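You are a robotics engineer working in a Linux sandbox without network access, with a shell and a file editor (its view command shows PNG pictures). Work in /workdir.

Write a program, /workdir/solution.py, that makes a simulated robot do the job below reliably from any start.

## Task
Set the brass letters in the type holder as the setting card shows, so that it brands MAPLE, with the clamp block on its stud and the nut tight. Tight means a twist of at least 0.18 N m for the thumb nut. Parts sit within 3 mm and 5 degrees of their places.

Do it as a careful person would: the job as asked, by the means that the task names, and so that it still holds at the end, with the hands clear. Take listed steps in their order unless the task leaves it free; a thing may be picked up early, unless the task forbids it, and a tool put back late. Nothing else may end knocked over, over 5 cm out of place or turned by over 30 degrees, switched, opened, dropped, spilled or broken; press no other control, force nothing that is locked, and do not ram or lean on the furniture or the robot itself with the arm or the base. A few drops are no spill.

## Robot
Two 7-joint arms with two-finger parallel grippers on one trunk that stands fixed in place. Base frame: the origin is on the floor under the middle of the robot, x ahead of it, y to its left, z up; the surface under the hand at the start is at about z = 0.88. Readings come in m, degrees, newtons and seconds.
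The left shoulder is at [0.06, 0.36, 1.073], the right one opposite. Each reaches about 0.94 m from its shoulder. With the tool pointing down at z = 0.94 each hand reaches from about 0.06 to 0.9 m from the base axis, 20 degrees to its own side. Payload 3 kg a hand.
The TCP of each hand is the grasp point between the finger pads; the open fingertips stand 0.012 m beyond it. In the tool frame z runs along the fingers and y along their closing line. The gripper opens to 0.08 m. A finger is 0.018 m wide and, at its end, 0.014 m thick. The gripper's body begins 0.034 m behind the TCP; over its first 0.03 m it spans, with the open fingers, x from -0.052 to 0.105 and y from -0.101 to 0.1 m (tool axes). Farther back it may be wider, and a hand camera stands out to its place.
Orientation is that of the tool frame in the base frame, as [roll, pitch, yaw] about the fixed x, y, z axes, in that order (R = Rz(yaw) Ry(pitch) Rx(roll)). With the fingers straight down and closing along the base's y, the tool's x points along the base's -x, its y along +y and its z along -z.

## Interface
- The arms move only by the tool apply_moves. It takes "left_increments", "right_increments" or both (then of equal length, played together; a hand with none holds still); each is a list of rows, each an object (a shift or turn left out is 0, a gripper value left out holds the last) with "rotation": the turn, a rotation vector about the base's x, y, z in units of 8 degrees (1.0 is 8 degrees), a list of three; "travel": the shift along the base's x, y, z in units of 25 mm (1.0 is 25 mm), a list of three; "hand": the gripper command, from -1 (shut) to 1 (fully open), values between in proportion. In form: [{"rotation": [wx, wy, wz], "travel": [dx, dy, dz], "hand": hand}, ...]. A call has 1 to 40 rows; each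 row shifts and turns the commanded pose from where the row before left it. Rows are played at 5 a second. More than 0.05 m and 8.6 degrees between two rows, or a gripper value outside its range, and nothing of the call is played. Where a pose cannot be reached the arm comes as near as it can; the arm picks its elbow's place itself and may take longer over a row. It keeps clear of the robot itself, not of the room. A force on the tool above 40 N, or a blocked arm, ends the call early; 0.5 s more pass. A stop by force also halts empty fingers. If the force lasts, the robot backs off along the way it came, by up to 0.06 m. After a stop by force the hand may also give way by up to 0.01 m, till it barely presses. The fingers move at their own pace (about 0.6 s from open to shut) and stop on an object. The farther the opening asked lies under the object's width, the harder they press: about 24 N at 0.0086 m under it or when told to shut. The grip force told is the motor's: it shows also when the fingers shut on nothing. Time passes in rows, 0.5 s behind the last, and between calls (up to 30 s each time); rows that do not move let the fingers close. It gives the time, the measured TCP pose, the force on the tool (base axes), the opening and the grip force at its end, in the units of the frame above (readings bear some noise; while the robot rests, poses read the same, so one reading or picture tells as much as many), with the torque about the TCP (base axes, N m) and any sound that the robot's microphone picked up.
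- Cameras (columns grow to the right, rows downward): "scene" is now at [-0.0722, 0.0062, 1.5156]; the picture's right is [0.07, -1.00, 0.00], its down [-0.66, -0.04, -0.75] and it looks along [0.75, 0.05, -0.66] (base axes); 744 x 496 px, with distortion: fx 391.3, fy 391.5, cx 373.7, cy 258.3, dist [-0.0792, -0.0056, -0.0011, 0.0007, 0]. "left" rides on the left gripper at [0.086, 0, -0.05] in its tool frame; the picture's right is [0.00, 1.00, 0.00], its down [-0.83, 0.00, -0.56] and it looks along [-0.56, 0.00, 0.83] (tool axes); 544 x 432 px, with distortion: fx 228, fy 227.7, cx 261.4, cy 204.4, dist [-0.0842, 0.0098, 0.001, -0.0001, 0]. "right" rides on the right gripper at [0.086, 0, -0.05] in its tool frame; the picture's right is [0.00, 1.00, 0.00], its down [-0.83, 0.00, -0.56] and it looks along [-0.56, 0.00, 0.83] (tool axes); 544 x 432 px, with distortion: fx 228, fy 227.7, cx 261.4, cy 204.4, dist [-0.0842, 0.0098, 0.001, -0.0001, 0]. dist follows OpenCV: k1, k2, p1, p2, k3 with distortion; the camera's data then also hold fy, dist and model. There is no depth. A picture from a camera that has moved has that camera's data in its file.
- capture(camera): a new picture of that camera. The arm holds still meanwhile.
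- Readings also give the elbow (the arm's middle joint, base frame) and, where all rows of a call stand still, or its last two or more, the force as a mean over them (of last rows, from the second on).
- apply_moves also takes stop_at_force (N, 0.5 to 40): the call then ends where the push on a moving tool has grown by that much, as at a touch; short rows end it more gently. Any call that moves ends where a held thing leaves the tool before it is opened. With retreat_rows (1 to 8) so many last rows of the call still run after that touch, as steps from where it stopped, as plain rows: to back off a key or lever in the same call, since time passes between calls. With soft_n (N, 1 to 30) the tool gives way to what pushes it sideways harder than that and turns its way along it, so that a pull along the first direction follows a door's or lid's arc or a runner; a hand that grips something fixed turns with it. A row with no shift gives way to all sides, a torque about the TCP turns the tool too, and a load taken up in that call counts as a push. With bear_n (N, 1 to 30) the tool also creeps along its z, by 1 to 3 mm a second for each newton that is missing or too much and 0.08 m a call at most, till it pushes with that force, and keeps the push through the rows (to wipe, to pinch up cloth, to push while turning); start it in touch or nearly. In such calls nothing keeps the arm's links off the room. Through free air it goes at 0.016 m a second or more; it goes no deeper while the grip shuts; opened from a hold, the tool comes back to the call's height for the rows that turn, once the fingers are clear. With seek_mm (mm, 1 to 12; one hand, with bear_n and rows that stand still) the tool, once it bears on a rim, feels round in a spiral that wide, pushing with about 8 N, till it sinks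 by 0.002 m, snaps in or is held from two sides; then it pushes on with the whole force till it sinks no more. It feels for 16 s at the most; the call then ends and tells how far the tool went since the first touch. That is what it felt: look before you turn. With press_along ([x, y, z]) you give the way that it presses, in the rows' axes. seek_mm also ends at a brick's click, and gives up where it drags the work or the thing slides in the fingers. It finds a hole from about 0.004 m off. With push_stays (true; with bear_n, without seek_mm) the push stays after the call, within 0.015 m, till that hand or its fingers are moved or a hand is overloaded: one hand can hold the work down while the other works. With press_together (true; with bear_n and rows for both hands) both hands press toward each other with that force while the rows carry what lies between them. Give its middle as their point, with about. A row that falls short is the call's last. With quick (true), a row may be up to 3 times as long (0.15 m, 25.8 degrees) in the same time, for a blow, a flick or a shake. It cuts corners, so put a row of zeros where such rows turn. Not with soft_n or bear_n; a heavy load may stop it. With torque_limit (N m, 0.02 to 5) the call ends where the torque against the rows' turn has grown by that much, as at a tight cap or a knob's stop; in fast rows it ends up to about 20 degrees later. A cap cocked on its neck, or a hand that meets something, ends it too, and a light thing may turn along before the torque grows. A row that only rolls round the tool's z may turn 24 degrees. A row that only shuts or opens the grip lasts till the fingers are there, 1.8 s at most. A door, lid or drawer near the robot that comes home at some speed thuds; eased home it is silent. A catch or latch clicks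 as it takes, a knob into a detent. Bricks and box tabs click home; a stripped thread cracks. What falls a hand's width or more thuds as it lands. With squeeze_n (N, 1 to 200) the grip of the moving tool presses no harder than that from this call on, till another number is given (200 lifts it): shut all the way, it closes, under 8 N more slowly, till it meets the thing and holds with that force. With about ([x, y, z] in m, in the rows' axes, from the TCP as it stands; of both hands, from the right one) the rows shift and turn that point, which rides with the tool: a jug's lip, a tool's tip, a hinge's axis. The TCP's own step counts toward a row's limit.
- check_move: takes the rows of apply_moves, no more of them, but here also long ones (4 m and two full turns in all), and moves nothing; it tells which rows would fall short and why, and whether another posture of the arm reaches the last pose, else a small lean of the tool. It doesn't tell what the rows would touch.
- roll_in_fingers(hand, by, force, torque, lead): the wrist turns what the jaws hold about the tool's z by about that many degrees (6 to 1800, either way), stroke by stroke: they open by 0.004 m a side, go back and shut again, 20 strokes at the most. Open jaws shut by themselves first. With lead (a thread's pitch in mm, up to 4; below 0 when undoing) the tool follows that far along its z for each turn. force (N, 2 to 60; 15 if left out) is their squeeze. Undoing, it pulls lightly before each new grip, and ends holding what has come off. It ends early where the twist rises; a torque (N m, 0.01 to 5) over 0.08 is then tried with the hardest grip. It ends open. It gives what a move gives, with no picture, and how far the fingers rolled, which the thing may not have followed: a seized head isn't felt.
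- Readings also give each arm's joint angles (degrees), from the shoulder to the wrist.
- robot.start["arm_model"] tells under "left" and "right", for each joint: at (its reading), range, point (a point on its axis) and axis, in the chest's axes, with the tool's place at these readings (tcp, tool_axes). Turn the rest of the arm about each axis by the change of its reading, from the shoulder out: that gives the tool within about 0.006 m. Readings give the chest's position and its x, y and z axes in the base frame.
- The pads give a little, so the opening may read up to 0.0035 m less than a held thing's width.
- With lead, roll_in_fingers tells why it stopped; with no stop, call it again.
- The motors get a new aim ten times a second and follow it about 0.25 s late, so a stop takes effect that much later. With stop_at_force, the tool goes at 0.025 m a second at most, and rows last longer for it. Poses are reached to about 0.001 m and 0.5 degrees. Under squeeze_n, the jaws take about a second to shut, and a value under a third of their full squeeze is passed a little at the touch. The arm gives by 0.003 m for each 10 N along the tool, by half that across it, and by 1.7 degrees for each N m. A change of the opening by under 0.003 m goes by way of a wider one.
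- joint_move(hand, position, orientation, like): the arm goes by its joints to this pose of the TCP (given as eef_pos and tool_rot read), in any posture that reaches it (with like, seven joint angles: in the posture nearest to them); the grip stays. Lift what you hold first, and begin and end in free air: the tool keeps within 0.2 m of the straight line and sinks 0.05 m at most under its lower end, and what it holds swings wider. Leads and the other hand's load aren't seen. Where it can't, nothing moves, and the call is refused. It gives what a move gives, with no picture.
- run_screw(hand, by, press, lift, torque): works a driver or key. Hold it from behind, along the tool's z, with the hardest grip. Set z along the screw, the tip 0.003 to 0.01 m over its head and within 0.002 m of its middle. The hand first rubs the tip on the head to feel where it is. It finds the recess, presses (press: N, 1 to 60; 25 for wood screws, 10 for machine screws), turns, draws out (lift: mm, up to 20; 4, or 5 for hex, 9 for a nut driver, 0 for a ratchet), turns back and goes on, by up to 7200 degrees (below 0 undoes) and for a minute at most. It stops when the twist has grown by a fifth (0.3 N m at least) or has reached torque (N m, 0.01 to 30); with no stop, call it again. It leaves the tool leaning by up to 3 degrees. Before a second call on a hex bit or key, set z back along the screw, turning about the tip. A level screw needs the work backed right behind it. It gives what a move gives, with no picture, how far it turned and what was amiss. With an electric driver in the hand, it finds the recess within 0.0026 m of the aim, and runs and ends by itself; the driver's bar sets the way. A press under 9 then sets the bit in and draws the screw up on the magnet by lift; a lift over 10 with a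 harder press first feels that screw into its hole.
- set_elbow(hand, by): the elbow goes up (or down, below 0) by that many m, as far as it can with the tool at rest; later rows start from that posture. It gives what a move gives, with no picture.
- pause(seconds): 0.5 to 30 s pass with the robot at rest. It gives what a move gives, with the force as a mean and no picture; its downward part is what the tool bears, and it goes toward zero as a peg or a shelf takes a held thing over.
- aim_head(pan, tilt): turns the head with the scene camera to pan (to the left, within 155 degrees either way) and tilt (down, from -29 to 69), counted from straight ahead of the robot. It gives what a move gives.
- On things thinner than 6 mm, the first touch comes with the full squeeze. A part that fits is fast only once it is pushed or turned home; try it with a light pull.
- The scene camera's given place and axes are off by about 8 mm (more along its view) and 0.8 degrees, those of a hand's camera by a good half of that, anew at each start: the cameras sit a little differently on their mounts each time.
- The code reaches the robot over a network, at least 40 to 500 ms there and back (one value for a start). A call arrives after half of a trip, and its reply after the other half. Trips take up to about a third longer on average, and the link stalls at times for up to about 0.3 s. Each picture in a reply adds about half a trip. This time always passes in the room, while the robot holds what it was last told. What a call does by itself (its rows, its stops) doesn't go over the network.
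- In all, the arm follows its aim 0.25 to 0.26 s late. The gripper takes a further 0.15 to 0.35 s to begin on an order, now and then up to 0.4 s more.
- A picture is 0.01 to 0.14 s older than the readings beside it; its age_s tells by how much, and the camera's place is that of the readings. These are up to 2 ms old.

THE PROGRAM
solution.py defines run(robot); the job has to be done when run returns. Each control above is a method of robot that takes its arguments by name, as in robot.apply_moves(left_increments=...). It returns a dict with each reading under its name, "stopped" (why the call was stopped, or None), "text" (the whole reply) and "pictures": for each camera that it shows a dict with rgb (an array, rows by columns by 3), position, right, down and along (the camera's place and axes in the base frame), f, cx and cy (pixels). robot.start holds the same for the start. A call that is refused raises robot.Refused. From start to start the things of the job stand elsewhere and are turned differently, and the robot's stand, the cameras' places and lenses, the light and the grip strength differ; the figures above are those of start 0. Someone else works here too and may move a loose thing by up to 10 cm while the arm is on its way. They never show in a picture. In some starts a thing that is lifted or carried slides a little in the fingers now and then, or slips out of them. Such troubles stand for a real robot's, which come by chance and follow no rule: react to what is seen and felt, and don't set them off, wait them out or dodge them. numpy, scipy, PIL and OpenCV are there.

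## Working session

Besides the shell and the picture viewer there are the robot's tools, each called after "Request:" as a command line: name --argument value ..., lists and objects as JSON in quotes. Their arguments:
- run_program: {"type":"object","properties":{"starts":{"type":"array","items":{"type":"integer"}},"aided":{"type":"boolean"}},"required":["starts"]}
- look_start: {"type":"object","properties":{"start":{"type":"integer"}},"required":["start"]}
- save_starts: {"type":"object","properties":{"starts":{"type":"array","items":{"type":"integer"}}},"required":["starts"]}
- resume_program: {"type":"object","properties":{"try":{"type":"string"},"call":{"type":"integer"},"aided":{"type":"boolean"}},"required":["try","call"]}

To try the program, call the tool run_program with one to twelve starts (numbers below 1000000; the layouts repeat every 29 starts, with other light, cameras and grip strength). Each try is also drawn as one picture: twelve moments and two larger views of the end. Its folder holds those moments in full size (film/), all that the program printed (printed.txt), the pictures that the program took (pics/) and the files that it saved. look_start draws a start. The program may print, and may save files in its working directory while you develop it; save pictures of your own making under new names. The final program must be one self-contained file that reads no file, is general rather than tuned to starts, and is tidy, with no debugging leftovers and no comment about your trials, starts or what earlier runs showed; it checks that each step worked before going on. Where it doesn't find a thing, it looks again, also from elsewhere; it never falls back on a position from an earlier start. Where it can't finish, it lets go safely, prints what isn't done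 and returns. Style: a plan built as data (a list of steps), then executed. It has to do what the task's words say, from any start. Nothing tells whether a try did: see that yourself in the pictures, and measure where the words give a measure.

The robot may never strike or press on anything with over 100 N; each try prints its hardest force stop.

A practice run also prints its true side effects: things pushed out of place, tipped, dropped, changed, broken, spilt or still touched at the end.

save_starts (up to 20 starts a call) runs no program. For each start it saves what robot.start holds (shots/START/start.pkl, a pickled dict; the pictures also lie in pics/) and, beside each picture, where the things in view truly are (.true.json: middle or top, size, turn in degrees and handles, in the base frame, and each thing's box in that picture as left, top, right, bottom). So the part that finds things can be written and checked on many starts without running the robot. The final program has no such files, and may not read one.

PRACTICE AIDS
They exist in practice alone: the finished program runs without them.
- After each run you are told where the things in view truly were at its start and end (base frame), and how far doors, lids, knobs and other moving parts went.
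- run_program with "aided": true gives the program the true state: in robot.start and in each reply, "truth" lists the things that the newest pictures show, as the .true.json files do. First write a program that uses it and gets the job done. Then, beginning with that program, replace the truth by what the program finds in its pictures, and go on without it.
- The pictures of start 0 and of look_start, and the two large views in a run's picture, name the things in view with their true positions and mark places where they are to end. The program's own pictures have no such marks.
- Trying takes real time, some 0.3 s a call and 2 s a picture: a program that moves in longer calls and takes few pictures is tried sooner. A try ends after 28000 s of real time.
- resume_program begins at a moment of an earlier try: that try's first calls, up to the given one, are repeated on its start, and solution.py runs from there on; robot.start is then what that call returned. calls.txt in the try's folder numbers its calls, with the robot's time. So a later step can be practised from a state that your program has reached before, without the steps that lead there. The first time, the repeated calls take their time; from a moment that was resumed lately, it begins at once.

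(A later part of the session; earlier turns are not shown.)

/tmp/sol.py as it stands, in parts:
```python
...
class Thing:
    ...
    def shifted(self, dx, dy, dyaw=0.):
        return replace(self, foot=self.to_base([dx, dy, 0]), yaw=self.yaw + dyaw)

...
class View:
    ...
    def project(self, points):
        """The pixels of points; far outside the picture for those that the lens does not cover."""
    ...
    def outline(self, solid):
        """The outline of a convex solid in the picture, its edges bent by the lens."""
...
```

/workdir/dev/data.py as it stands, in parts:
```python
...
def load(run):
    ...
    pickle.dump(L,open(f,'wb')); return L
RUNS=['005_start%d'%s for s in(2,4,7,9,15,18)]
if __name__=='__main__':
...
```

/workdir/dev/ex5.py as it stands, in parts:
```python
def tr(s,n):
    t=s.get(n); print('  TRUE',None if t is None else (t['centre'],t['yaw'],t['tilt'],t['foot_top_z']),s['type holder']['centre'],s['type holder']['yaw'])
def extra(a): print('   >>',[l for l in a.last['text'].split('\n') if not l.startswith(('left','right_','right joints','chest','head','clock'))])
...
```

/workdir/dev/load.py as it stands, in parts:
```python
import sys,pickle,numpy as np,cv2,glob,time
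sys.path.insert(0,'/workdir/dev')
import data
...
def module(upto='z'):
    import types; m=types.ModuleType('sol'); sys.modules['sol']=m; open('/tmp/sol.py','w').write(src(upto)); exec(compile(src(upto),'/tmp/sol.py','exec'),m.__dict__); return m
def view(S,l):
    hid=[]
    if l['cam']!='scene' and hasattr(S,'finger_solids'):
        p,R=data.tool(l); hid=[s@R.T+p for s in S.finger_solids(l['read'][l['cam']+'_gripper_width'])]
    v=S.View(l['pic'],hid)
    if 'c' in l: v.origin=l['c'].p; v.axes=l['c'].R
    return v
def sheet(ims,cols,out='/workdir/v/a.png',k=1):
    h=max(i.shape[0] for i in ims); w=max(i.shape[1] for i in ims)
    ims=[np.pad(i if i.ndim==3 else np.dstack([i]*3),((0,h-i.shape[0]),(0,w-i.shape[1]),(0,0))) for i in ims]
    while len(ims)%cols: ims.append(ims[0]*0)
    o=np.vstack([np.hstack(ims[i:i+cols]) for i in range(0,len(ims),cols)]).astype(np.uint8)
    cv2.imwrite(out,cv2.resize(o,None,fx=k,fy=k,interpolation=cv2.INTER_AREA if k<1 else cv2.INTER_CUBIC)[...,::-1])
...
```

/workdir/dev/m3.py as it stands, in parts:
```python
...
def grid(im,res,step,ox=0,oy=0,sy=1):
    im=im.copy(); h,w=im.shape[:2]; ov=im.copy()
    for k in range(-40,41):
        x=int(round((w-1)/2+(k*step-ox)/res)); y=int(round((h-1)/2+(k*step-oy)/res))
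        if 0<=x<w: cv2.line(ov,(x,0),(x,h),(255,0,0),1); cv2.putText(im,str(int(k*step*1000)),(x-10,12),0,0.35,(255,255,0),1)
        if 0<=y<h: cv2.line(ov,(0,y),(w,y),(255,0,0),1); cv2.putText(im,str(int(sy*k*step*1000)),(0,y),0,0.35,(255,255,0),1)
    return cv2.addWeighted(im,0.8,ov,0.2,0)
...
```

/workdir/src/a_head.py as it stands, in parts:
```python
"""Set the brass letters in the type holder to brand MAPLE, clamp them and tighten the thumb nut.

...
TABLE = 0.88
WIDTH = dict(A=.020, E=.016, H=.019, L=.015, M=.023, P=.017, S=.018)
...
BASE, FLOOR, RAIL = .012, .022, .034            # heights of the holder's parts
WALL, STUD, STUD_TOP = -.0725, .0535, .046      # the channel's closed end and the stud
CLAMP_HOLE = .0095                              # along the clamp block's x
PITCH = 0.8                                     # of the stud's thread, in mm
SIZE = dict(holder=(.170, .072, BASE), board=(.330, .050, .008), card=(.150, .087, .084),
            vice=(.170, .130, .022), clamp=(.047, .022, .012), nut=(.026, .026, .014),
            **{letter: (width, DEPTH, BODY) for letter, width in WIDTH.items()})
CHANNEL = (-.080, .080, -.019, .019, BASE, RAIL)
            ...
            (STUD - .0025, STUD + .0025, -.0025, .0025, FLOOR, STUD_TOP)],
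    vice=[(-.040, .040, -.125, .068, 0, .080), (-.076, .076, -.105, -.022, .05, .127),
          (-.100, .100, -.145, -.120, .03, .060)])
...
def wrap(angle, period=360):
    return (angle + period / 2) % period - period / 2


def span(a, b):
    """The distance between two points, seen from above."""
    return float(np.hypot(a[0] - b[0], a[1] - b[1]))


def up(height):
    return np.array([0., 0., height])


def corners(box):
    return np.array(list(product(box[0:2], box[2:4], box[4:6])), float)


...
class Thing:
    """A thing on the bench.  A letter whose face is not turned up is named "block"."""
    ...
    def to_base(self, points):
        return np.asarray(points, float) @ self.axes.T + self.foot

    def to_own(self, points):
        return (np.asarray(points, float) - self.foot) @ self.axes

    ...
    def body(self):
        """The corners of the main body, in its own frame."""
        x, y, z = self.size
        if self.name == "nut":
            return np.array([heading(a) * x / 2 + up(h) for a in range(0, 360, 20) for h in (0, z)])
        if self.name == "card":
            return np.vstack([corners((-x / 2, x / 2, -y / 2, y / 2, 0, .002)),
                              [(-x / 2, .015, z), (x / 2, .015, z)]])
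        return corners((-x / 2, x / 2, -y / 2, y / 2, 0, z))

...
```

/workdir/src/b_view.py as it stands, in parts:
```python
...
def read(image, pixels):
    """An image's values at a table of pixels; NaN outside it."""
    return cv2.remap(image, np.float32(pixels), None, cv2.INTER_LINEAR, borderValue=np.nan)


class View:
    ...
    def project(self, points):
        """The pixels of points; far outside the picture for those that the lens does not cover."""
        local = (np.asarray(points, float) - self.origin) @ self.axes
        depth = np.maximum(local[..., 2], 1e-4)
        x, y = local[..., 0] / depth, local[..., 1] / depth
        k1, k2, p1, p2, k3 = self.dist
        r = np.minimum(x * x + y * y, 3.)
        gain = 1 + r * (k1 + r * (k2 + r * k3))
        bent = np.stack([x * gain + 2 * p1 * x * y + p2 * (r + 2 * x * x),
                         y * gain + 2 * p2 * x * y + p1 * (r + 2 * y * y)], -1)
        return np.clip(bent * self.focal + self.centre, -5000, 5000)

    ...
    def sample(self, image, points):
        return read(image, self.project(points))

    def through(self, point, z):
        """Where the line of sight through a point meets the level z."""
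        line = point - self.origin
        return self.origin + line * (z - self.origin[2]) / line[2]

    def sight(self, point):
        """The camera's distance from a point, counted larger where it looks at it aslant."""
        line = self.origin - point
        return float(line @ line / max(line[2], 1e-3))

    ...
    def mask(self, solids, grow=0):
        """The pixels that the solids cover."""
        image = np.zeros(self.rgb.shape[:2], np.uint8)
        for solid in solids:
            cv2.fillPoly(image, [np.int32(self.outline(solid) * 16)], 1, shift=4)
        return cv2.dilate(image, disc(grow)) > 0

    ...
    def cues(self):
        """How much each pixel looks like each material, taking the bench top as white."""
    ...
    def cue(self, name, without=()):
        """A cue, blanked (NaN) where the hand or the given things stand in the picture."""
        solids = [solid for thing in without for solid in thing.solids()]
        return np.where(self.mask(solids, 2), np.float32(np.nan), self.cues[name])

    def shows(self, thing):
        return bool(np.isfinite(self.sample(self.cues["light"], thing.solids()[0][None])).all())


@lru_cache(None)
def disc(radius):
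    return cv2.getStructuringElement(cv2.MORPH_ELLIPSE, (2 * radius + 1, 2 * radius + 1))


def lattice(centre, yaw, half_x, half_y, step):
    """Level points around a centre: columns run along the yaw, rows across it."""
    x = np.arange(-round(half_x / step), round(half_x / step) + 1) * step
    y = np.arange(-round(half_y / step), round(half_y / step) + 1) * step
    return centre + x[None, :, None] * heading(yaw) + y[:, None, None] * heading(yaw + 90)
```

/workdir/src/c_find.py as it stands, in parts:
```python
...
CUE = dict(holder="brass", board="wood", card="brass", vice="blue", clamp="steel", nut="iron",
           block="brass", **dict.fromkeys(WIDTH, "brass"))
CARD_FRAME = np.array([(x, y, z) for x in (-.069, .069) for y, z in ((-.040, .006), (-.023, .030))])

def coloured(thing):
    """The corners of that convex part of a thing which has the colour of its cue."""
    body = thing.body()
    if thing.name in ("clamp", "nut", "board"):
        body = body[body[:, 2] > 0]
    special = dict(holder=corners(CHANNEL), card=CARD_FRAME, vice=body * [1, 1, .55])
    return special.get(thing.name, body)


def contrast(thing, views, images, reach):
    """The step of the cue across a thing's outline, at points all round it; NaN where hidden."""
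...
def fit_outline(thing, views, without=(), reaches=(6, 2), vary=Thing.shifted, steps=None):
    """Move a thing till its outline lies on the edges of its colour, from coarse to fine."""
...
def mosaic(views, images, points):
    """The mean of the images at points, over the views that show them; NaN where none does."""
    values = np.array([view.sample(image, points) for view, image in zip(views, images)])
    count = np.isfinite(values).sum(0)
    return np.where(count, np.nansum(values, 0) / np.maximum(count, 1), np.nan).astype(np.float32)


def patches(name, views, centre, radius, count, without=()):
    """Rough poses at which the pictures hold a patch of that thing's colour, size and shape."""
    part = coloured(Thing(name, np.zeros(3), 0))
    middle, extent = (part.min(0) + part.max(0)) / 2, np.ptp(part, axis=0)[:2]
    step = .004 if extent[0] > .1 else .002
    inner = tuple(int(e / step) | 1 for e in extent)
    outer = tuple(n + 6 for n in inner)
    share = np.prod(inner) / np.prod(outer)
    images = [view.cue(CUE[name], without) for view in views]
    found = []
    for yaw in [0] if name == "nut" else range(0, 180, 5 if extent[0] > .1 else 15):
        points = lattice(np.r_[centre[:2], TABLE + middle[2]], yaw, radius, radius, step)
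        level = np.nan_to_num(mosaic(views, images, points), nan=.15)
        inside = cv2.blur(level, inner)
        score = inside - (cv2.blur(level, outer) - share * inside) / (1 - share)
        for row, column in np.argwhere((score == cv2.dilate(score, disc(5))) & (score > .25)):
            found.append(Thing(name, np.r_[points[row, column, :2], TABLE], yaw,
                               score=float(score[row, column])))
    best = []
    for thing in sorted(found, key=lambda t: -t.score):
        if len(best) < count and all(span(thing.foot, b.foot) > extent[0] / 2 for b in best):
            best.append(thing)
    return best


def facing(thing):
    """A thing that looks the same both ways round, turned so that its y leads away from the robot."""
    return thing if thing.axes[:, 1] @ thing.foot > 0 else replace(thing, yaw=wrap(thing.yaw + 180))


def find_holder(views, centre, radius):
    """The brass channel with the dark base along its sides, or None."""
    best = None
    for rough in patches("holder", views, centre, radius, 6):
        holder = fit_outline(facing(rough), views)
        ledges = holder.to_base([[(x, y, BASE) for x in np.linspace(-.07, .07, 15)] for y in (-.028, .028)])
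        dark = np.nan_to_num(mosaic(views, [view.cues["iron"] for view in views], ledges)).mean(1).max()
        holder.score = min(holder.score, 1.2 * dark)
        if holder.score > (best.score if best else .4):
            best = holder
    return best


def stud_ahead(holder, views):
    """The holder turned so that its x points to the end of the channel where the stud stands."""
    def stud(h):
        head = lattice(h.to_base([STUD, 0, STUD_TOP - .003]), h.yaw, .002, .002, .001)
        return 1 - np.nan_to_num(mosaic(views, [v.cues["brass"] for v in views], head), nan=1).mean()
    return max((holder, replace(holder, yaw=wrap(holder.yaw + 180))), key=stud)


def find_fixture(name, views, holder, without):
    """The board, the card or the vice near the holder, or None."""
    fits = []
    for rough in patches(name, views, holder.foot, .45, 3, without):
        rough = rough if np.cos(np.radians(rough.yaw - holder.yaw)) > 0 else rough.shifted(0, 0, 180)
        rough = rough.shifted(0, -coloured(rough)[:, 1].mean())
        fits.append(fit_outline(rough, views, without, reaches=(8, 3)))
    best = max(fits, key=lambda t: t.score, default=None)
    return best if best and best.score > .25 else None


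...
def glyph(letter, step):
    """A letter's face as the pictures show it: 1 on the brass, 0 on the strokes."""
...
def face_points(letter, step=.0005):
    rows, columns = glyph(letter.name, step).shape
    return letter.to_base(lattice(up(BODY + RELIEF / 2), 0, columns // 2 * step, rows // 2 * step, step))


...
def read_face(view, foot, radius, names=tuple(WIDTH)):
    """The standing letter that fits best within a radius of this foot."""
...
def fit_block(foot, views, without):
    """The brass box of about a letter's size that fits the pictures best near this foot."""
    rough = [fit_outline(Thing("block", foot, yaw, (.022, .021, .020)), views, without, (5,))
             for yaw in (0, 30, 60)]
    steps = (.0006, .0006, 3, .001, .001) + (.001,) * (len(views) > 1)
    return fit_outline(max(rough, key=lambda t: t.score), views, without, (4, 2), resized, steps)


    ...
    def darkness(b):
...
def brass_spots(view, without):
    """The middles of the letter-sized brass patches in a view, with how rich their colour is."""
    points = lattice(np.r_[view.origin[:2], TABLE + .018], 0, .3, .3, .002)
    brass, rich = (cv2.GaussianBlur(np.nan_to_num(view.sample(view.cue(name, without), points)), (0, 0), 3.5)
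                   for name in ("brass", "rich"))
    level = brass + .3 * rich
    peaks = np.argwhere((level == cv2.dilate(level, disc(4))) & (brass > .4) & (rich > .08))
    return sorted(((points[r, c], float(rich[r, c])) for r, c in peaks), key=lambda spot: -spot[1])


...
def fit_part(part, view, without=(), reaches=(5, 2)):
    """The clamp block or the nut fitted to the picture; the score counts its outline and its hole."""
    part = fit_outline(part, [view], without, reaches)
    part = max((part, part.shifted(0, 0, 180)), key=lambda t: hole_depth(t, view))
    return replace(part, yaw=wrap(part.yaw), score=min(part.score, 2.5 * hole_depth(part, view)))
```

View /workdir/v/a.png

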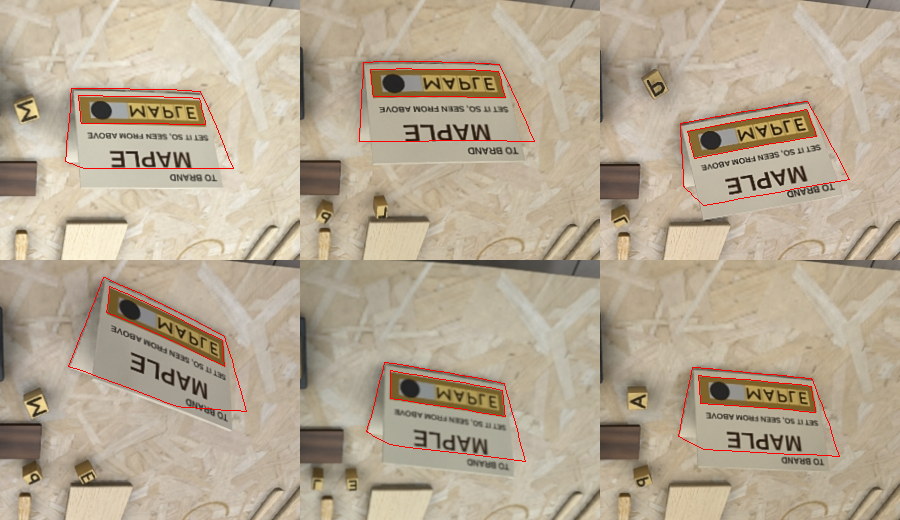

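```bash
cd /workdir; python - <<'E'
s=open('src/a_head.py').read()
s=s.replace("card=(.150, .087, .084)","card=(.150, .087, .002)")
s=s.replace('''    vice=[(-.040''','''    card=[(-.076, .076, y, .040, 0, y + .062) for y in (-.046, -.032, -.018, -.004, .010, .024)],
    vice=[(-.040''')
a=s.index('        if self.name == "card":'); b=s.index("        return corners((-x / 2")
s=s[:a]+s[b:]
s=s.replace("(-.040, .040, -.125, .068, 0, .080), (-.076, .076, -.105, -.022, .05, .127)","(-.042, .040, -.125, .068, 0, .080), (-.079, .076, -.105, -.022, .05, .127)")
s+='''
def solids_of(things):
    return [solid for thing in things for solid in thing.solids()]

'''
open('src/a_head.py','w').write(s)
s=open('src/b_view.py').read()
s=s.replace('''        """A cue, blanked (NaN) where the hand or the given things stand in the picture."""
        solids = [solid for thing in without for solid in thing.solids()]
        return np.where(self.mask(solids, 2),''','''        """A cue, blanked (NaN) where the hand or the given solids stand in the picture."""
        return np.where(self.mask(without, 2),''')
open('src/b_view.py','w').write(s)
s=open('src/c_find.py').read()
s=s.replace("for x in (-.069, .069) for y, z in ((-.040, .006), (-.023, .030))","for x in (-.07, .07) for y, z in ((-.037, .011), (-.014, .034))")
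s=s.replace('("clamp", "nut", "board")','("clamp", "nut")')
open('src/c_find.py','w').write(s)
E
cat > src/d_bench.py <<'E'

# ---------------------------------------------------------------- what is known of the bench

MARGINS = (.008, .005, .003, .0015, .0005)      # grades of sideways clearance
CLOSE = .2                                      # the sight of a close look
LETTER_SURE, PART_SURE, BLOCK_SURE = .75, .5, .5


class Relief:
    """The heights of things over the bench top, on a millimetre grid."""
    HALF = 520

    def __init__(self, centre, things):
        self.corner = centre[:2] - self.HALF * .001
        self.heights = np.zeros((2 * self.HALF, 2 * self.HALF), np.float32)
        self.grown = {0: self.heights}
        for solid in sorted(solids_of(things), key=lambda s: s[:, 2].max()):
            ring = cv2.convexHull(np.int32((solid[:, :2] - self.corner) * 16000))
            cv2.fillConvexPoly(self.heights, ring, float(solid[:, 2].max() - TABLE), shift=4)

    def cells(self, points):
        cell = np.clip(np.rint((points[..., :2] - self.corner) * 1000).astype(int), 0, 2 * self.HALF - 1)
        return cell[..., 1], cell[..., 0]

    def top(self, points, margin=0.):
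        """The highest level within a margin of each point."""
        radius = int(margin * 1000)
        if radius not in self.grown:
            self.grown[radius] = cv2.dilate(self.heights, disc(radius))
        return TABLE + self.grown[radius][self.cells(points)]

    def rise(self, points, margin):
        """How far a cloud of points (the last axis but one) has to rise to be clear."""
        return (self.top(points, margin) - points[..., 2]).max(-1)

    def clearance(self, points):
        """The widest of the margins that a cloud of points keeps; 0 where it touches something."""
        best = np.zeros(points.shape[:-2])
        for margin in MARGINS[::-1]:
            best = np.where(self.rise(points, margin) < -.0012, margin, best)
        return best


class Bench:
    """The holder, the things that are to be left alone, and the loose parts as last seen."""

    def __init__(self, holder):
        self.holder = holder
        self.fixtures = []
        self.loose = []
        self.seated = {}            # the name of each part in the holder, and its x there
        self.bare = np.zeros((1, 1), np.float32)
        self.ground = np.zeros((1, 1, 3))

    def place(self, name, x):
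        """A part as it sits in the holder at that x."""
        return Thing(name, self.holder.to_base([x, 0, RAIL if name == "nut" else FLOOR]), self.holder.yaw)

    def standing(self):
        return [self.holder] + self.fixtures + [self.place(name, x) for name, x in self.seated.items()]

    def relief(self, but=None):
        return Relief(self.holder.foot, self.standing() + [t for t in self.loose if t is not but])

    def named(self, name):
        return next((thing for thing in self.loose if thing.name == name), None)

    def forget(self, thing):
        self.loose = [t for t in self.loose if t is not thing]

    def in_holder(self, thing):
        x, y, z = self.holder.to_own(thing.foot)
        return abs(x) < .08 and abs(y) < .005 and abs(z - FLOOR) < .003

    def brass(self, but=None):
        """The solids that look like brass in a picture."""
        things = [t for t in self.standing()[1:] + self.loose
                  if t is not but and (t.name == "card" or t.name in WIDTH)]
        return [self.holder.to_base(corners(CHANNEL))] + solids_of(things)

    def grey(self):
        """The solids that could pass for the clamp block or the nut."""
        return solids_of(t for t in self.standing() if t.name != "board")

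    def map_fixtures(self, views):
        """Find the board, the card and the vice, and where the bench top is bare between them."""
        found = [find_fixture(name, views, self.holder, self.holder.solids())
                 for name in ("board", "card", "vice")]
        self.fixtures = [thing for thing in found if thing]
        self.ground = lattice(self.holder.foot, self.holder.yaw, .4, .3, .002)
        self.bare = np.zeros(self.ground.shape[:2], np.float32)

    def feet(self, view, point, height, relief):
        """Where a thing can stand if the view shows this point of it, that high over its foot."""
        feet = []
        for level in TABLE + np.array([0, SIZE["board"][2], BASE]):
            foot = view.through(point, level + height) - up(height)
            if (abs(relief.top(lattice(foot, 0, .006, .006, .006)) - level) < .001).any():
                feet.append(foot)
        return feet

    def spot(self, view):
        """The loose parts that a view shows."""
        relief = Relief(self.holder.foot, self.standing())
        known = [self.holder.to_base(corners(CHANNEL))] + solids_of(
            t for t in self.standing()[1:] if t.name != "board")

        def rests(thing):
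            return abs(relief.top(thing.foot) - thing.foot[2]) < .001

        def best(tries, least):
            return max((t for t in tries if t.score > least and rests(t)), key=lambda t: t.score, default=None)

        found = []
        for point in brass_spots(view, known):
            if all(span(point, thing.middle) > .015 for thing in found):
                letter = best((read_face(view, foot, .009) for foot in self.feet(view, point, .018, relief)),
                              LETTER_SURE)
                found += [letter] if letter else []
        known += solids_of(found)
        for point in brass_spots(view, known):
            if all(span(point, thing.middle) > .015 for thing in found):
                block = best((fit_block(foot, [view], known) for foot in self.feet(view, point, .012, relief)),
                             BLOCK_SURE)
                found += [block] if block and view.shows(block) else []
        for name in ("clamp", "nut"):
            if name not in self.seated:
                height = SIZE[name][2]
                part = best((fit_part(replace(rough, foot=foot), view, self.grey())
                             for rough in patches(name, [view], view.origin, .3, 3, self.grey())
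                             for foot in self.feet(view, rough.foot + up(height), height, relief)), PART_SURE)
                found += [part] if part and view.shows(part) else []
        return [thing for thing in found if thing.name not in self.seated and thing.sight < .55]

    def gone(self, thing, view):
        """Whether the view shows the place of a loose part, and nothing of its colour there."""
        top = lattice(thing.foot + up(thing.size[2]), thing.yaw, .009, .009, .0015)
        cover = [solid for t in self.standing()[1:] if t.name != "board" for solid in t.solids()]
        colour = view.sample(view.cue(CUE[thing.name], cover), top)
        return view.sight(thing.middle) < .55 and np.isfinite(colour).all() and colour.mean() < .25

    def update(self, view):
        """Take in what a view shows; a poorer sight of an unmoved part does not replace a better one."""
        def newer(new, old):
            if (new.name == "block") != (old.name == "block"):
                return old.name == "block" or new.sight < min(CLOSE, old.sight + .02)
            return new.sight < max(old.sight, CLOSE) or span(new.foot, old.foot) > .012

        self.loose = [thing for thing in self.loose if not self.gone(thing, view)]
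        for new in self.spot(view):
            rivals = [old for old in self.loose
                      if span(old.foot, new.foot) < .014 or old.name == new.name != "block"]
            if all(newer(new, old) for old in rivals):
                self.loose = [thing for thing in self.loose if thing not in rivals] + [new]
        self.bare = np.fmax(self.bare, view.sample(view.cues["bare"], self.ground))

    def free_spots(self, relief):
        """Bare places among the things that stand on the bench, with the room round each."""
        footprints = np.vstack([thing.to_base(thing.body()) for thing in [self.holder] + self.fixtures])
        ring = cv2.convexHull(np.float32(footprints[:, :2]))
        free = (cv2.blur(self.bare, (3, 3)) > .4) & (relief.top(self.ground) < TABLE + .001)
        room = cv2.distanceTransform(np.uint8(free), cv2.DIST_L2, 5) * .002
        return [(point, float(r)) for point, r in zip(self.ground[::6, ::6].reshape(-1, 3), room[::6, ::6].ravel())
                if r > .021 and cv2.pointPolygonTest(ring, tuple(point[:2]), True) > .008]

E
python - <<'E'
s=open('/workdir/src/c_find.py').read()
s=s.replace('''in a view, with how rich their colour is."""''','''in a view, the richest in colour first."""''')
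s=s.replace('''    return sorted(((points[r, c], float(rich[r, c])) for r, c in peaks), key=lambda spot: -spot[1])''','''    return [points[r, c] for r, c in sorted(peaks, key=lambda peak: -rich[tuple(peak)])]''')
open('/workdir/src/c_find.py','w').write(s)
E
cat > src/e_hand.py <<'E'

# ---------------------------------------------------------------- the hand's shape

PAD = .0035                         # the middle of the pads, along the tool's z
HAND = [(-.023, .023, -.103, .103, -.064, -.032), (-.033, .033, -.103, .103, -.100, -.060),
        (-.055, -.020, -.023, .023, -.100, -.046), (.067, .108, -.024, .024, -.090, -.045),
        (.020, .080, -.020, .020, -.110, -.070), (-.052, .052, -.052, .052, -.200, -.100)]


def finger_boxes(opening):
    return [(-half, half, *sorted((side * opening / 2, side * (opening / 2 + thick))), z0, z1)
            for side in (-1, 1) for half, thick, z0, z1 in
            ((.009, .0145, -.005, .012), (.010, .020, -.015, -.005), (.011, .027, -.034, -.015))]


def finger_solids(opening):
    """What of the hand shows in its own camera, in the tool's frame."""
    palm = (-.020, .021, -.100, .100, -.050, -.034)
    return [corners(box) for box in finger_boxes(opening) + [palm]]

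E
cat > /tmp/t3.py <<'E'
import sys; sys.path.insert(0,'/workdir/dev')
from load import *
S=module('e')
N={'clamp':'clamp block','nut':'thumb nut',**{c:f'letter {c.lower()} type' for c in 'AEHLMPS'}}
def err(t,T,per=360):
    d=(t.foot[:2]-T['centre'][:2])*1000; return f"{d[0]:.1f},{d[1]:.1f},{S.wrap(t.yaw-T['yaw'],per):.1f} s{t.score:.2f}"
for r in sys.argv[1:]:
    r='005_start'+r; L=data.load(r); T=L[0]['T']
    V=[view(S,l) for l in L if l['tag'] in('survey','cal')]
    V=[V[0],V[4],V[1],V[2],V[3]] if not r.endswith('18') else V[4:]
    h=S.stud_ahead(S.find_holder(V,np.array(T['type holder']['centre'])+.02,.15),V)
    B=S.Bench(h); B.map_fixtures(V); print(r,[err(f,T['setting card']) for f in B.fixtures if f.name=='card'],len(B.fixtures))
    rec=[];t0=time.time();n=0;miss=[]
    for i,l in enumerate(L):
        if 'c' not in l: continue
        v=view(S,l); F=B.spot(v); n+=1; got=set()
        for t in F:
            k=min(N,key=lambda k:S.span(T[N[k]]['centre'],t.foot)); tt=T[N[k]]; d=S.span(tt['centre'],t.foot); got.add(k) if d<.012 else 0
            ok=(t.name==k and not tt['tilt'] and abs(t.foot[2]-tt['foot_top_z'][0])<.002) or (t.name=='block' and tt['tilt'])
            if ok and d<.006: rec.append((t.name if len(t.name)>1 else 'letter',t.sight,d*1000,abs(S.wrap(t.yaw-tt['yaw'],90 if t.name=='block' else 1e-3 if k=='nut' else 180 if k in 'HS' else 360)),t.score))
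            else: print('  ?',i,t.name,'near',k,round(d*1000),f'z{t.foot[2]:.3f} s{t.score:.2f} sight{t.sight:.2f}',np.round(h.to_own(t.foot)[:2],2))
        for k in N:
            tt=T[N[k]]; t=S.Thing(k,np.array([*tt['centre'][:2],tt['foot_top_z'][0]]),tt['yaw'])
            if k not in got and v.shows(t) and v.sight(t.middle)<.33: miss.append((i,k,round(v.sight(t.middle),2)))
    print('  miss',miss,'time/view',round((time.time()-t0)/n,1))
    for k in('letter','block','clamp','nut'):
        for lo,hi in((0,.2),(.2,.6)):
            a=np.array([x[2:] for x in rec if x[0]==k and lo<x[1]<hi])
            if len(a): print('  ',k,hi,len(a),'d',np.round([np.median(a[:,0]),a[:,0].max()],1),'yaw',np.round([np.median(a[:,1]),a[:,1].max()],1),'s',np.round([a[:,2].min(),np.median(a[:,2])],2),end=';')
        print()
E
export OMP_NUM_THREADS=1; python /tmp/t3.py 2 4 > /tmp/o1 2>&1 & python /tmp/t3.py 9 15 > /tmp/o2 2>&1; wait; cat /tmp/o1 /tmp/o2
```

```text
005_start2 ['454.5,-317.8,-6.3 s0.41'] 3
  ? 1 L near L 8 z0.880 s0.75 sight0.26 [ 0.09 -0.06]
  ? 2 block near S 1 z0.888 s0.74 sight0.47 [0.08 0.12]
  ? 2 block near P 2 z0.880 s0.74 sight0.37 [-0.07  0.07]
  ? 5 block near S 4 z0.888 s0.78 sight0.14 [0.08 0.12]
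  ? 6 L near E 9 z0.880 s0.78 sight0.18 [0.07 0.18]
  ? 8 block near S 4 z0.888 s0.74 sight0.49 [0.08 0.11]
  ? 10 block near S 1 z0.888 s0.61 sight0.34 [0.08 0.11]
  ? 16 block near M 184 z0.880 s0.53 sight0.42 [-0.3   0.03]
  ? 16 block near M 133 z0.880 s0.58 sight0.35 [-0.25  0.03]
  ? 16 block near M 70 z0.880 s0.64 sight0.30 [-0.19  0.03]
  ? 16 block near H 80 z0.880 s0.56 sight0.46 [-0.04  0.19]
  ? 17 block near S 2 z0.888 s0.74 sight0.47 [0.08 0.11]
  ? 20 block near H 114 z0.880 s0.53 sight0.50 [-0.11  0.22]
  miss [(3, 'P', 0.29), (3, 'S', 0.24), (11, 'clamp', 0.16), (11, 'nut', 0.21), (11, 'A', 0.19), (12, 'nut', 0.15), (12, 'S', 0.3), (13, 'E', 0.29), (18, 'H', 0.28), (18, 'M', 0.26), (18, 'P', 0.23)] time/view 2.1
   letter 0.2 13 d [0.3 0.6] yaw [0.5 1.4] s [0.9  0.95];   letter 0.6 36 d [0.5 1.1] yaw [0.6 3.4] s [0.76 0.91];
   block 0.2 3 d [1.2 4.1] yaw [0.3 0.4] s [0.74 0.77];   block 0.6 8 d [1.  3.3] yaw [1.4 2.7] s [0.68 0.81];
   clamp 0.2 1 d [0.4 0.4] yaw [0.1 0.1] s [0.88 0.88];   clamp 0.6 7 d [0.4 1. ] yaw [0.2 0.5] s [0.73 0.76];
   nut 0.6 7 d [1.7 2. ] yaw [0. 0.] s [0.73 0.86];
005_start4 ['482.8,-301.1,-5.7 s0.42'] 3
  ? 2 block near S 1 z0.888 s0.75 sight0.47 [0.08 0.12]
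  ? 2 block near M 6 z0.880 s0.78 sight0.34 [0.06 0.06]
  ? 5 L near E 14 z0.880 s0.77 sight0.19 [0.05 0.16]
  ? 5 L near M 7 z0.880 s0.79 sight0.16 [0.07 0.06]
  ? 8 block near S 5 z0.888 s0.72 sight0.40 [0.08 0.11]
  ? 15 block near L 185 z0.880 s0.56 sight0.38 [-0.28 -0.01]
  ? 15 block near L 166 z0.880 s0.61 sight0.33 [-0.23 -0.  ]
  ? 15 block near H 158 z0.880 s0.65 sight0.29 [-0.17 -0.  ]
  ? 15 block near P 73 z0.880 s0.55 sight0.47 [-0.04  0.19]
  ? 16 block near S 2 z0.888 s0.77 sight0.48 [0.08 0.12]
  ? 16 block near H 2 z0.888 s0.80 sight0.46 [-0.06  0.12]
  ? 16 block near M 7 z0.880 s0.79 sight0.36 [0.07 0.06]
  miss [(1, 'M', 0.28), (3, 'nut', 0.2), (3, 'M', 0.18), (10, 'nut', 0.28), (10, 'A', 0.18), (10, 'E', 0.32), (10, 'M', 0.18), (10, 'S', 0.2), (12, 'clamp', 0.15), (12, 'M', 0.27), (13, 'clamp', 0.18), (13, 'A', 0.27), (14, 'E', 0.19), (14, 'S', 0.13), (17, 'nut', 0.2), (17, 'H', 0.29), (21, 'E', 0.31), (21, 'S', 0.25), (22, 'E', 0.29)] time/view 1.9
   letter 0.2 10 d [0.4 1.6] yaw [0.5 1.2] s [0.88 0.96];   letter 0.6 32 d [0.6 2.8] yaw [0.7 1.6] s [0.8  0.89];
   block 0.2 3 d [2.5 3.1] yaw [0.8 1.1] s [0.76 0.82];   block 0.6 13 d [1.3 5.4] yaw [1.7 5.4] s [0.69 0.84];
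   clamp 0.6 7 d [0.7 1.3] yaw [0.1 0.5] s [0.84 0.88];
   nut 0.2 4 d [0.7 1.2] yaw [0. 0.] s [0.6  0.76];   nut 0.6 6 d [1.2 1.3] yaw [0. 0.] s [0.78 0.82];
005_start9 ['499.2,-316.8,10.6 s0.39'] 3
  ? 2 block near S 1 z0.888 s0.78 sight0.49 [0.08 0.12]
  ? 2 block near A 2 z0.888 s0.79 sight0.52 [0.04 0.14]
  ? 2 block near M 2 z0.880 s0.79 sight0.42 [-0.12  0.06]
  ? 9 block near M 189 z0.880 s0.56 sight0.41 [-0.3  -0.01]
  ? 9 block near M 175 z0.880 s0.53 sight0.38 [-0.28 -0.01]
  ? 9 block near M 159 z0.880 s0.60 sight0.35 [-0.26 -0.02]
  ? 9 block near M 127 z0.880 s0.61 sight0.30 [-0.2  -0.04]
  ? 10 block near S 2 z0.888 s0.78 sight0.48 [0.08 0.12]
  ? 10 block near A 3 z0.888 s0.80 sight0.51 [0.04 0.14]
  ? 10 block near M 3 z0.880 s0.79 sight0.40 [-0.12  0.06]
  ? 14 L near L 14 z0.880 s0.76 sight0.14 [-0.03  0.15]
  ? 15 L near L 10 z0.880 s0.77 sight0.18 [-0.02  0.17]
  ? 16 L near L 15 z0.880 s0.76 sight0.17 [-0.05  0.16]
  ? 19 A near M 5 z0.880 s0.78 sight0.17 [-0.12  0.06]
  miss [(3, 'A', 0.29), (3, 'S', 0.25), (5, 'A', 0.14), (5, 'S', 0.15), (6, 'clamp', 0.16), (6, 'nut', 0.24), (7, 'nut', 0.16), (7, 'S', 0.29), (8, 'A', 0.18), (8, 'S', 0.15), (11, 'H', 0.29), (11, 'M', 0.3), (14, 'L', 0.15), (16, 'L', 0.18), (17, 'L', 0.21), (18, 'H', 0.22), (18, 'L', 0.33), (19, 'A', 0.23)] time/view 2.1
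   letter 0.2 12 d [0.2 0.5] yaw [0.1 0.7] s [0.9  0.96];   letter 0.6 32 d [0.6 1.3] yaw [0.7 5.7] s [0.8  0.89];
   block 0.2 2 d [2.8 3.1] yaw [4.4 4.8] s [0.8  0.83];   block 0.6 6 d [3.3 4.5] yaw [3.3 6.1] s [0.62 0.67];
   clamp 0.6 4 d [1.2 2.1] yaw [0.7 0.9] s [0.81 0.85];
   nut 0.6 5 d [1.6 1.8] yaw [0. 0.] s [0.84 0.9 ];
005_start15 ['441.9,-316.2,2.9 s0.43'] 3
  ? 2 block near S 2 z0.888 s0.77 sight0.49 [0.08 0.12]
  ? 8 L near A 13 z0.880 s0.80 sight0.17 [0.1  0.06]
  ? 9 block near L 3 z0.880 s0.71 sight0.48 [-0.1   0.17]
  ? 12 block near S 3 z0.888 s0.81 sight0.45 [0.08 0.11]
  ? 14 block near E 194 z0.880 s0.52 sight0.44 [-0.3   0.05]
  ? 14 block near E 140 z0.880 s0.65 sight0.31 [-0.19  0.03]
  ? 14 block near L 62 z0.880 s0.52 sight0.48 [-0.04  0.19]
  ? 15 block near S 1 z0.888 s0.75 sight0.50 [0.08 0.12]
  miss [(3, 'M', 0.19), (3, 'S', 0.26), (5, 'A', 0.19), (5, 'M', 0.24), (5, 'P', 0.15), (5, 'S', 0.27), (6, 'P', 0.2), (7, 'nut', 0.22), (7, 'A', 0.19), (7, 'M', 0.23), (7, 'P', 0.14), (7, 'S', 0.25), (9, 'clamp', 0.24), (9, 'P', 0.26), (9, 'S', 0.19), (10, 'clamp', 0.16), (10, 'A', 0.23), (10, 'M', 0.27), (10, 'P', 0.2), (16, 'H', 0.3), (21, 'E', 0.25), (21, 'H', 0.14), (21, 'L', 0.19)] time/view 1.9
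   letter 0.2 15 d [0.2 0.6] yaw [0.2 1.1] s [0.85 0.96];   letter 0.6 34 d [0.4 0.8] yaw [0.8 3.8] s [0.81 0.88];
   block 0.2 3 d [2.7 3.7] yaw [25.1 26.6] s [0.69 0.74];   block 0.6 8 d [2.9 4.5] yaw [23.2 26. ] s [0.68 0.73];
   clamp 0.6 7 d [0.6 1. ] yaw [0.4 0.6] s [0.86 0.88];
   nut 0.2 2 d [0.7 0.7] yaw [0. 0.] s [0.74 0.8 ];   nut 0.6 7 d [1.4 1.8] yaw [0. 0.] s [0.72 0.8 ];
```

```bash
cd /workdir; cat > /tmp/t4.py <<'E'
import sys; sys.path.insert(0,'/workdir/dev')
from load import *
S=module('e'); ims=[]
for r,ii in(('9',(5,6,19)),('15',(5,7,21))):
    r='005_start'+r; L=data.load(r); T=L[0]['T']
    V=[view(S,l) for l in L if l['tag'] in('survey','cal')]; V=[V[0],V[4],V[1],V[2],V[3]]
    t=T['type holder']; h=S.Thing('holder',np.array([*t['centre'][:2],.88]),t['yaw']); B=S.Bench(h)
    t=T['type board']; B.fixtures=[S.Thing('board',np.array([*t['centre'][:2],.88]),t['yaw'])]
    print([(np.round(h.to_own(p.foot),2),p.yaw,round(p.score,2)) for p in S.patches('card',V,h.foot,.45,5,h.solids())])
    for i in ii:
        v=view(S,L[i]); im=v.rgb.copy(); im[np.isnan(v.cues['light'])]//=2
        for p in S.brass_spots(v,B.brass()): cv2.circle(im,np.int32(v.project(p)),3,(0,0,255),-1)
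        for t in B.spot(v):
            o=np.int32(v.outline(t.solids()[0])); cv2.polylines(im,[o],True,(255,0,0)); cv2.putText(im,f'{t.name[:2]}{t.score:.2f}',o.max(0),0,.45,(255,0,0))
        ims.append(im)
sheet(ims,3)
E
python /tmp/t4.py
```

```text
[(array([0.08, 0.45, 0.  ]), 90, 0.6), (array([ 0.37, -0.25,  0.  ]), 55, 0.58), (array([-0.32,  0.38,  0.  ]), 15, 0.52), (array([-0.32, -0.33,  0.  ]), 120, 0.52), (array([0.29, 0.35, 0.  ]), 130, 0.48)]
[(array([0.08, 0.45, 0.  ]), 90, 0.67), (array([-0.32,  0.38,  0.  ]), 15, 0.54), (array([-0.4 , -0.33,  0.  ]), 100, 0.51), (array([-0.27,  0.04,  0.  ]), 70, 0.51), (array([0.29, 0.34, 0.  ]), 130, 0.49)]
```

View /workdir/v/a.png

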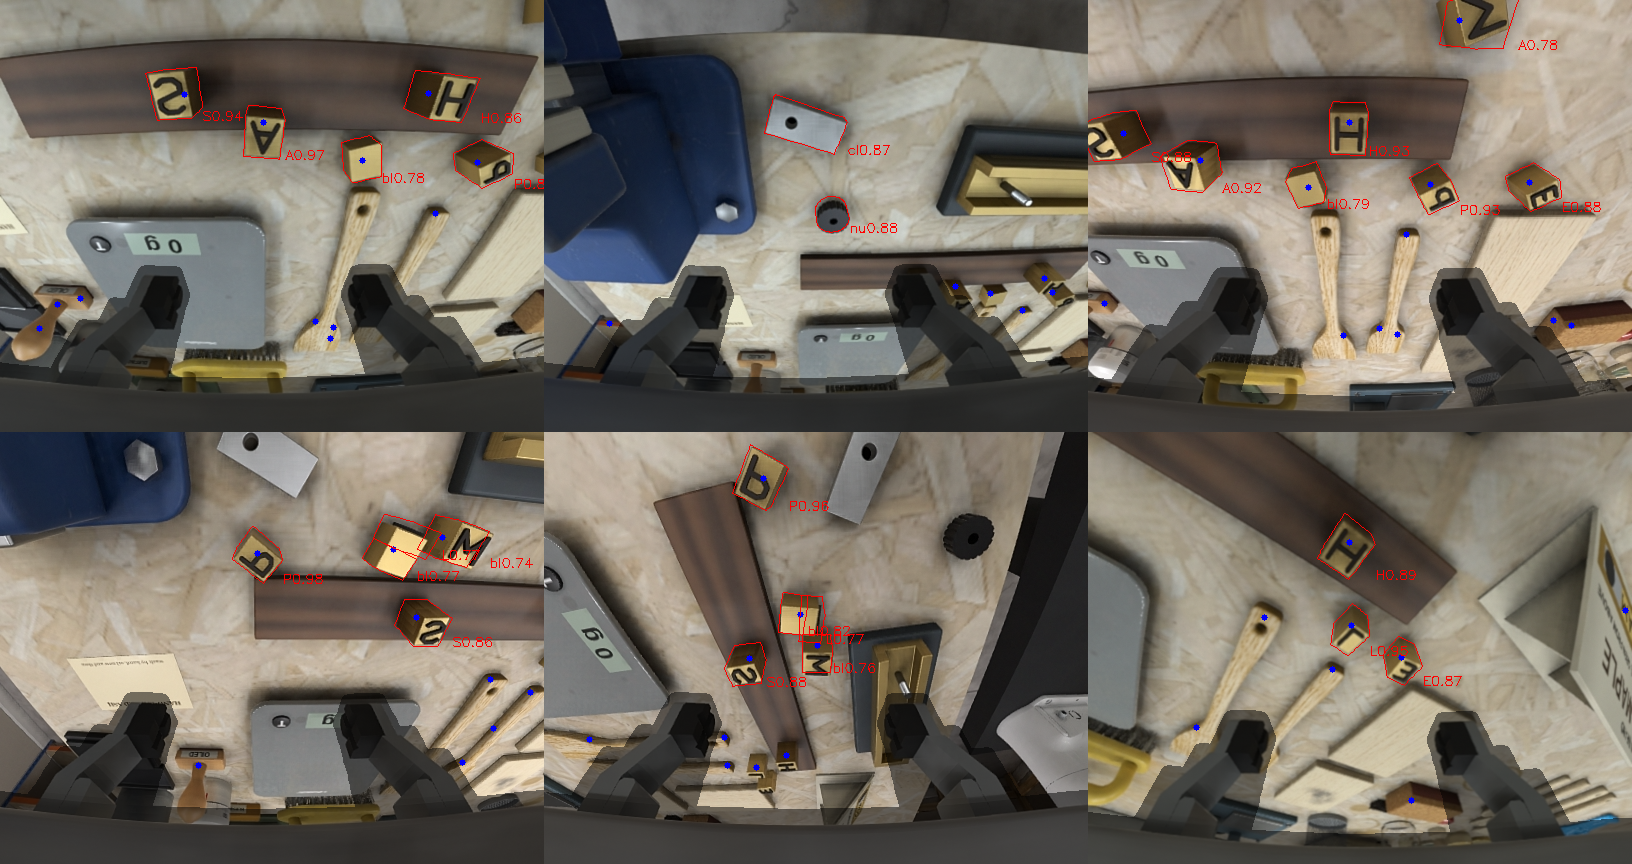

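```bash
cd /workdir; python - <<'E'
s=open('src/b_view.py').read()
s=s.replace('''        depth = np.maximum(local[..., 2], 1e-4)
''','''        depth = np.maximum(local[..., 2], np.hypot(local[..., 0], local[..., 1]) / 4)
''').replace("        return np.clip(bent * self.focal + self.centre, -5000, 5000)","        return bent * self.focal + self.centre")
open('src/b_view.py','w').write(s)
s=open('src/c_find.py').read()
s=s.replace('''        for row, column in np.argwhere((score == cv2.dilate(score, disc(5))) & (score > .25)):
            found.append(Thing(name, np.r_[points[row, column, :2], TABLE], yaw,
                               score=float(score[row, column])))
''','''        peaks = (score == cv2.dilate(score, disc(5))) & (score > .25)
        found += [Thing(name, np.r_[point[:2], TABLE], yaw, score=float(value))
                  for point, value in zip(points[peaks], score[peaks]) if span(point, centre) < radius]
''')
a=s.index("def find_holder"); b=s.index("def stud_ahead")
s=s[:a]+'''def darkness(thing, views, rows):
    """How dark grey the pictures show the darkest of some rows of points of a thing."""
    values = mosaic(views, [view.cues["iron"] for view in views], thing.to_base(rows))
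    return float(np.nan_to_num(values).mean(1).max())


def find_holder(views, centre, radius):
    """The brass channel with the dark base along its sides, or None."""
    ledges = [[(x, y, BASE) for x in np.linspace(-.07, .07, 15)] for y in (-.028, .028)]
    fits = [fit_outline(facing(rough), views) for rough in patches("holder", views, centre, radius, 6)]
    fits = [replace(fit, score=min(fit.score, darkness(fit, views, ledges))) for fit in fits]
    return max((fit for fit in fits if fit.score > .4), key=lambda t: t.score, default=None)


'''+s[b:]
a=s.index("def find_fixture"); b=s.index("@lru_cache(None)\ndef glyph")
s=s[:a]+'''def find_fixture(name, views, holder):
    """The board, the card or the vice near the holder, or None."""
    printed_nut = [[(x, -.0255, .0225) for x in np.linspace(.041, .053, 5)]]
    fits = []
    for rough in patches(name, views, holder.foot, .42, 6 if name == "card" else 2, holder.solids()):
        rough = rough if np.cos(np.radians(rough.yaw - holder.yaw)) > 0 else rough.shifted(0, 0, 180)
        rough = rough.shifted(0, -coloured(rough)[:, 1].mean())
        fit = fit_outline(rough, views, holder.solids(), (8, 3))
        if fit.score > .25 and (name != "card" or darkness(fit, views, printed_nut) > .3):
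            fits.append(fit)
    return max(fits, key=lambda t: t.score, default=None)


'''+s[b:]
open('src/c_find.py','w').write(s)
s=open('src/d_bench.py').read()
s=s.replace('''        found = [find_fixture(name, views, self.holder, self.holder.solids())
                 for name in ("board", "card", "vice")]
''','''        found = [find_fixture(name, views, self.holder) for name in ("board", "card", "vice")]
''')
open('src/d_bench.py','w').write(s)
E
cat > /tmp/t5.py <<'E'
import sys; sys.path.insert(0,'/workdir/dev')
from load import *
S=module('e'); S.LETTER_SURE=.62
N={c:f'letter {c.lower()} type' for c in 'AEHLMPS'}; R=[]
for r in sys.argv[2:]:
    r='005_start'+r; L=data.load(r); T=L[0]['T']
    mk=lambda n,k:S.Thing(n,np.array([*T[k]['centre'][:2],.88]),T[k]['yaw'])
    B=S.Bench(mk('holder','type holder')); B.fixtures=[mk('board','type board'),mk('card','setting card')]; rel=B.relief()
    for i,l in enumerate(L):
        if 'c' not in l: continue
        v=view(S,l)
        for p in S.brass_spots(v,B.brass()):
            for f in B.feet(v,p,.018,rel):
                t=S.read_face(v,f,.009)
                if t.score<.6 or t.sight>.55 or abs(rel.top(t.foot)-t.foot[2])>.001: continue
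                tt=T[N[t.name]]; ok=S.span(tt['centre'],t.foot)<.003 and not tt['tilt']
                if r.endswith('18') and t.name=='M': ok=True
                g=S.glyph(t.name,.0005); P=S.face_points(t); li=v.sample(v.cues['light'],P); br=v.sample(v.cues['brass'],P); ri=v.sample(v.cues['rich'],P)
                face=np.nanmedian(li[g>.9])
                c=S.contrast(t,[v],[v.cues['brass']],3)
                inner=v.mask([t.to_base(t.body())]).astype(np.uint8); inner=(cv2.erode(inner,S.disc(1))>0)&~v.mask([t.to_base(S.corners((-t.size[0]/2,t.size[0]/2,-.011,.011,.025,.027)))])
                R.append((ok,t.sight,t.score,np.nanpercentile(li[g<.1],90)/face,np.nanmean(br[g>.9]),np.nanmean(c),np.nanmean(v.cues['brass'][inner]) if inner.any() else 1,np.isfinite(li).mean(),t.name,r[9:],i))
pickle.dump(R,open(sys.argv[1],'wb'))
E
export OMP_NUM_THREADS=1; python /tmp/t5.py /tmp/r1 2 4 7 > /tmp/o1 2>&1 & python /tmp/t5.py /tmp/r2 9 15 18 > /tmp/o2 2>&1; wait; tail -3 /tmp/o1 /tmp/o2; python - <<'E'
import pickle,numpy as np
R=pickle.load(open('/tmp/r1','rb'))+pickle.load(open('/tmp/r2','rb'))
for lo,hi in((0,.2),(.2,.35),(.35,.55)):
    a=np.array([r[1:8] for r in R if r[0] and lo<r[1]<hi]); print(hi,len(a)); print(np.round(np.percentile(a,[0,3,50,97,100],axis=0),2))
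F=sorted([r for r in R if not r[0]],key=lambda r:-r[2]); print(len(F))
for r in F[:32]: print(np.round(r[1:8],2),*r[8:])
E
```

```text
0.2 106
[[0.13 0.85 0.25 0.71 0.51 0.06 0.7 ]
 [0.14 0.88 0.27 0.78 0.51 0.38 0.87]
 [0.15 0.96 0.35 0.95 0.68 0.92 1.  ]
 [0.2  0.98 0.47 0.99 0.78 0.99 1.  ]
 [0.2  0.99 0.52 1.   0.81 1.   1.  ]]
0.35 190
[[0.2  0.68 0.26 0.48 0.36 0.48 0.7 ]
 [0.2  0.81 0.28 0.59 0.51 0.83 0.87]
 [0.29 0.91 0.37 0.76 0.66 0.96 1.  ]
 [0.35 0.96 0.58 0.91 0.75 0.99 1.  ]
 [0.35 0.98 0.75 0.92 0.77 0.99 1.  ]]
0.55 118
[[0.35 0.62 0.27 0.35 0.29 0.67 0.74]
 [0.36 0.7  0.29 0.46 0.51 0.92 0.92]
 [0.45 0.85 0.46 0.63 0.7  0.96 1.  ]
 [0.53 0.93 0.71 0.83 0.78 0.99 1.  ]
 [0.55 0.94 0.8  0.89 0.81 0.99 1.  ]]
226
[0.35 0.92 0.69 0.89 0.75 0.9  1.  ] E 18 1
[0.35 0.91 0.54 0.71 0.71 0.93 1.  ] E 18 3
[0.35 0.91 0.55 0.73 0.72 0.93 1.  ] E 18 2
[0.35 0.9  0.54 0.71 0.71 0.93 1.  ] E 18 4
[0.25 0.88 0.26 0.77 0.65 1.   1.  ] A 9 19
[0.54 0.88 0.55 0.73 0.8  0.97 1.  ] A 18 2
[0.54 0.88 0.55 0.74 0.79 0.96 1.  ] A 18 4
[0.54 0.88 0.56 0.74 0.79 0.96 1.  ] A 18 3
[0.44 0.85 0.34 0.66 0.69 1.   1.  ] A 9 7
[0.45 0.83 0.34 0.57 0.66 1.   1.  ] A 9 18
[0.18 0.81 0.57 0.52 0.04 0.   1.  ] L 7 18
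[0.41 0.81 0.61 0.87 0.7  0.91 1.  ] L 18 2
[0.41 0.8  0.62 0.89 0.7  0.92 1.  ] L 18 4
[0.41 0.8  0.62 0.87 0.71 0.91 1.  ] L 18 3
[ 0.17  0.8   0.5   0.89 -0.05  0.42  1.  ] L 15 8
[ 0.23  0.79  0.79  0.84 -0.01  0.    1.  ] L 15 22
[0.16 0.79 0.72 0.87 0.11 0.99 0.75] L 4 5
[0.17 0.78 0.82 0.59 0.21 0.89 0.94] A 9 19
[0.18 0.78 0.62 0.82 0.08 0.22 1.  ] L 2 6
[0.18 0.77 0.66 0.52 0.04 0.   1.  ] L 15 20
[0.19 0.77 0.33 0.89 0.11 0.73 1.  ] L 15 5
[0.19 0.77 0.42 0.89 0.11 0.79 1.  ] L 15 7
[0.19 0.77 0.66 0.83 0.04 0.24 1.  ] L 4 5
[0.18 0.77 0.73 0.88 0.03 0.35 1.  ] L 9 15
[0.17 0.76 0.47 0.9  0.01 0.01 1.  ] L 9 16
[0.55 0.76 0.64 0.9  0.71 0.95 1.  ] L 18 1
[0.38 0.76 0.84 0.86 0.08 0.59 1.  ] L 4 3
[0.14 0.76 0.58 0.84 0.01 0.   1.  ] L 9 14
[0.22 0.76 0.53 0.49 0.01 0.   1.  ] L 15 18
[0.37 0.75 0.64 0.82 0.21 0.81 1.  ] A 7 11
[0.26 0.75 0.89 0.82 0.06 0.   1.  ] L 2 1
[0.29 0.75 0.48 0.86 0.01 0.27 1.  ] L 9 13tail: option used in invalid context -- 3
```

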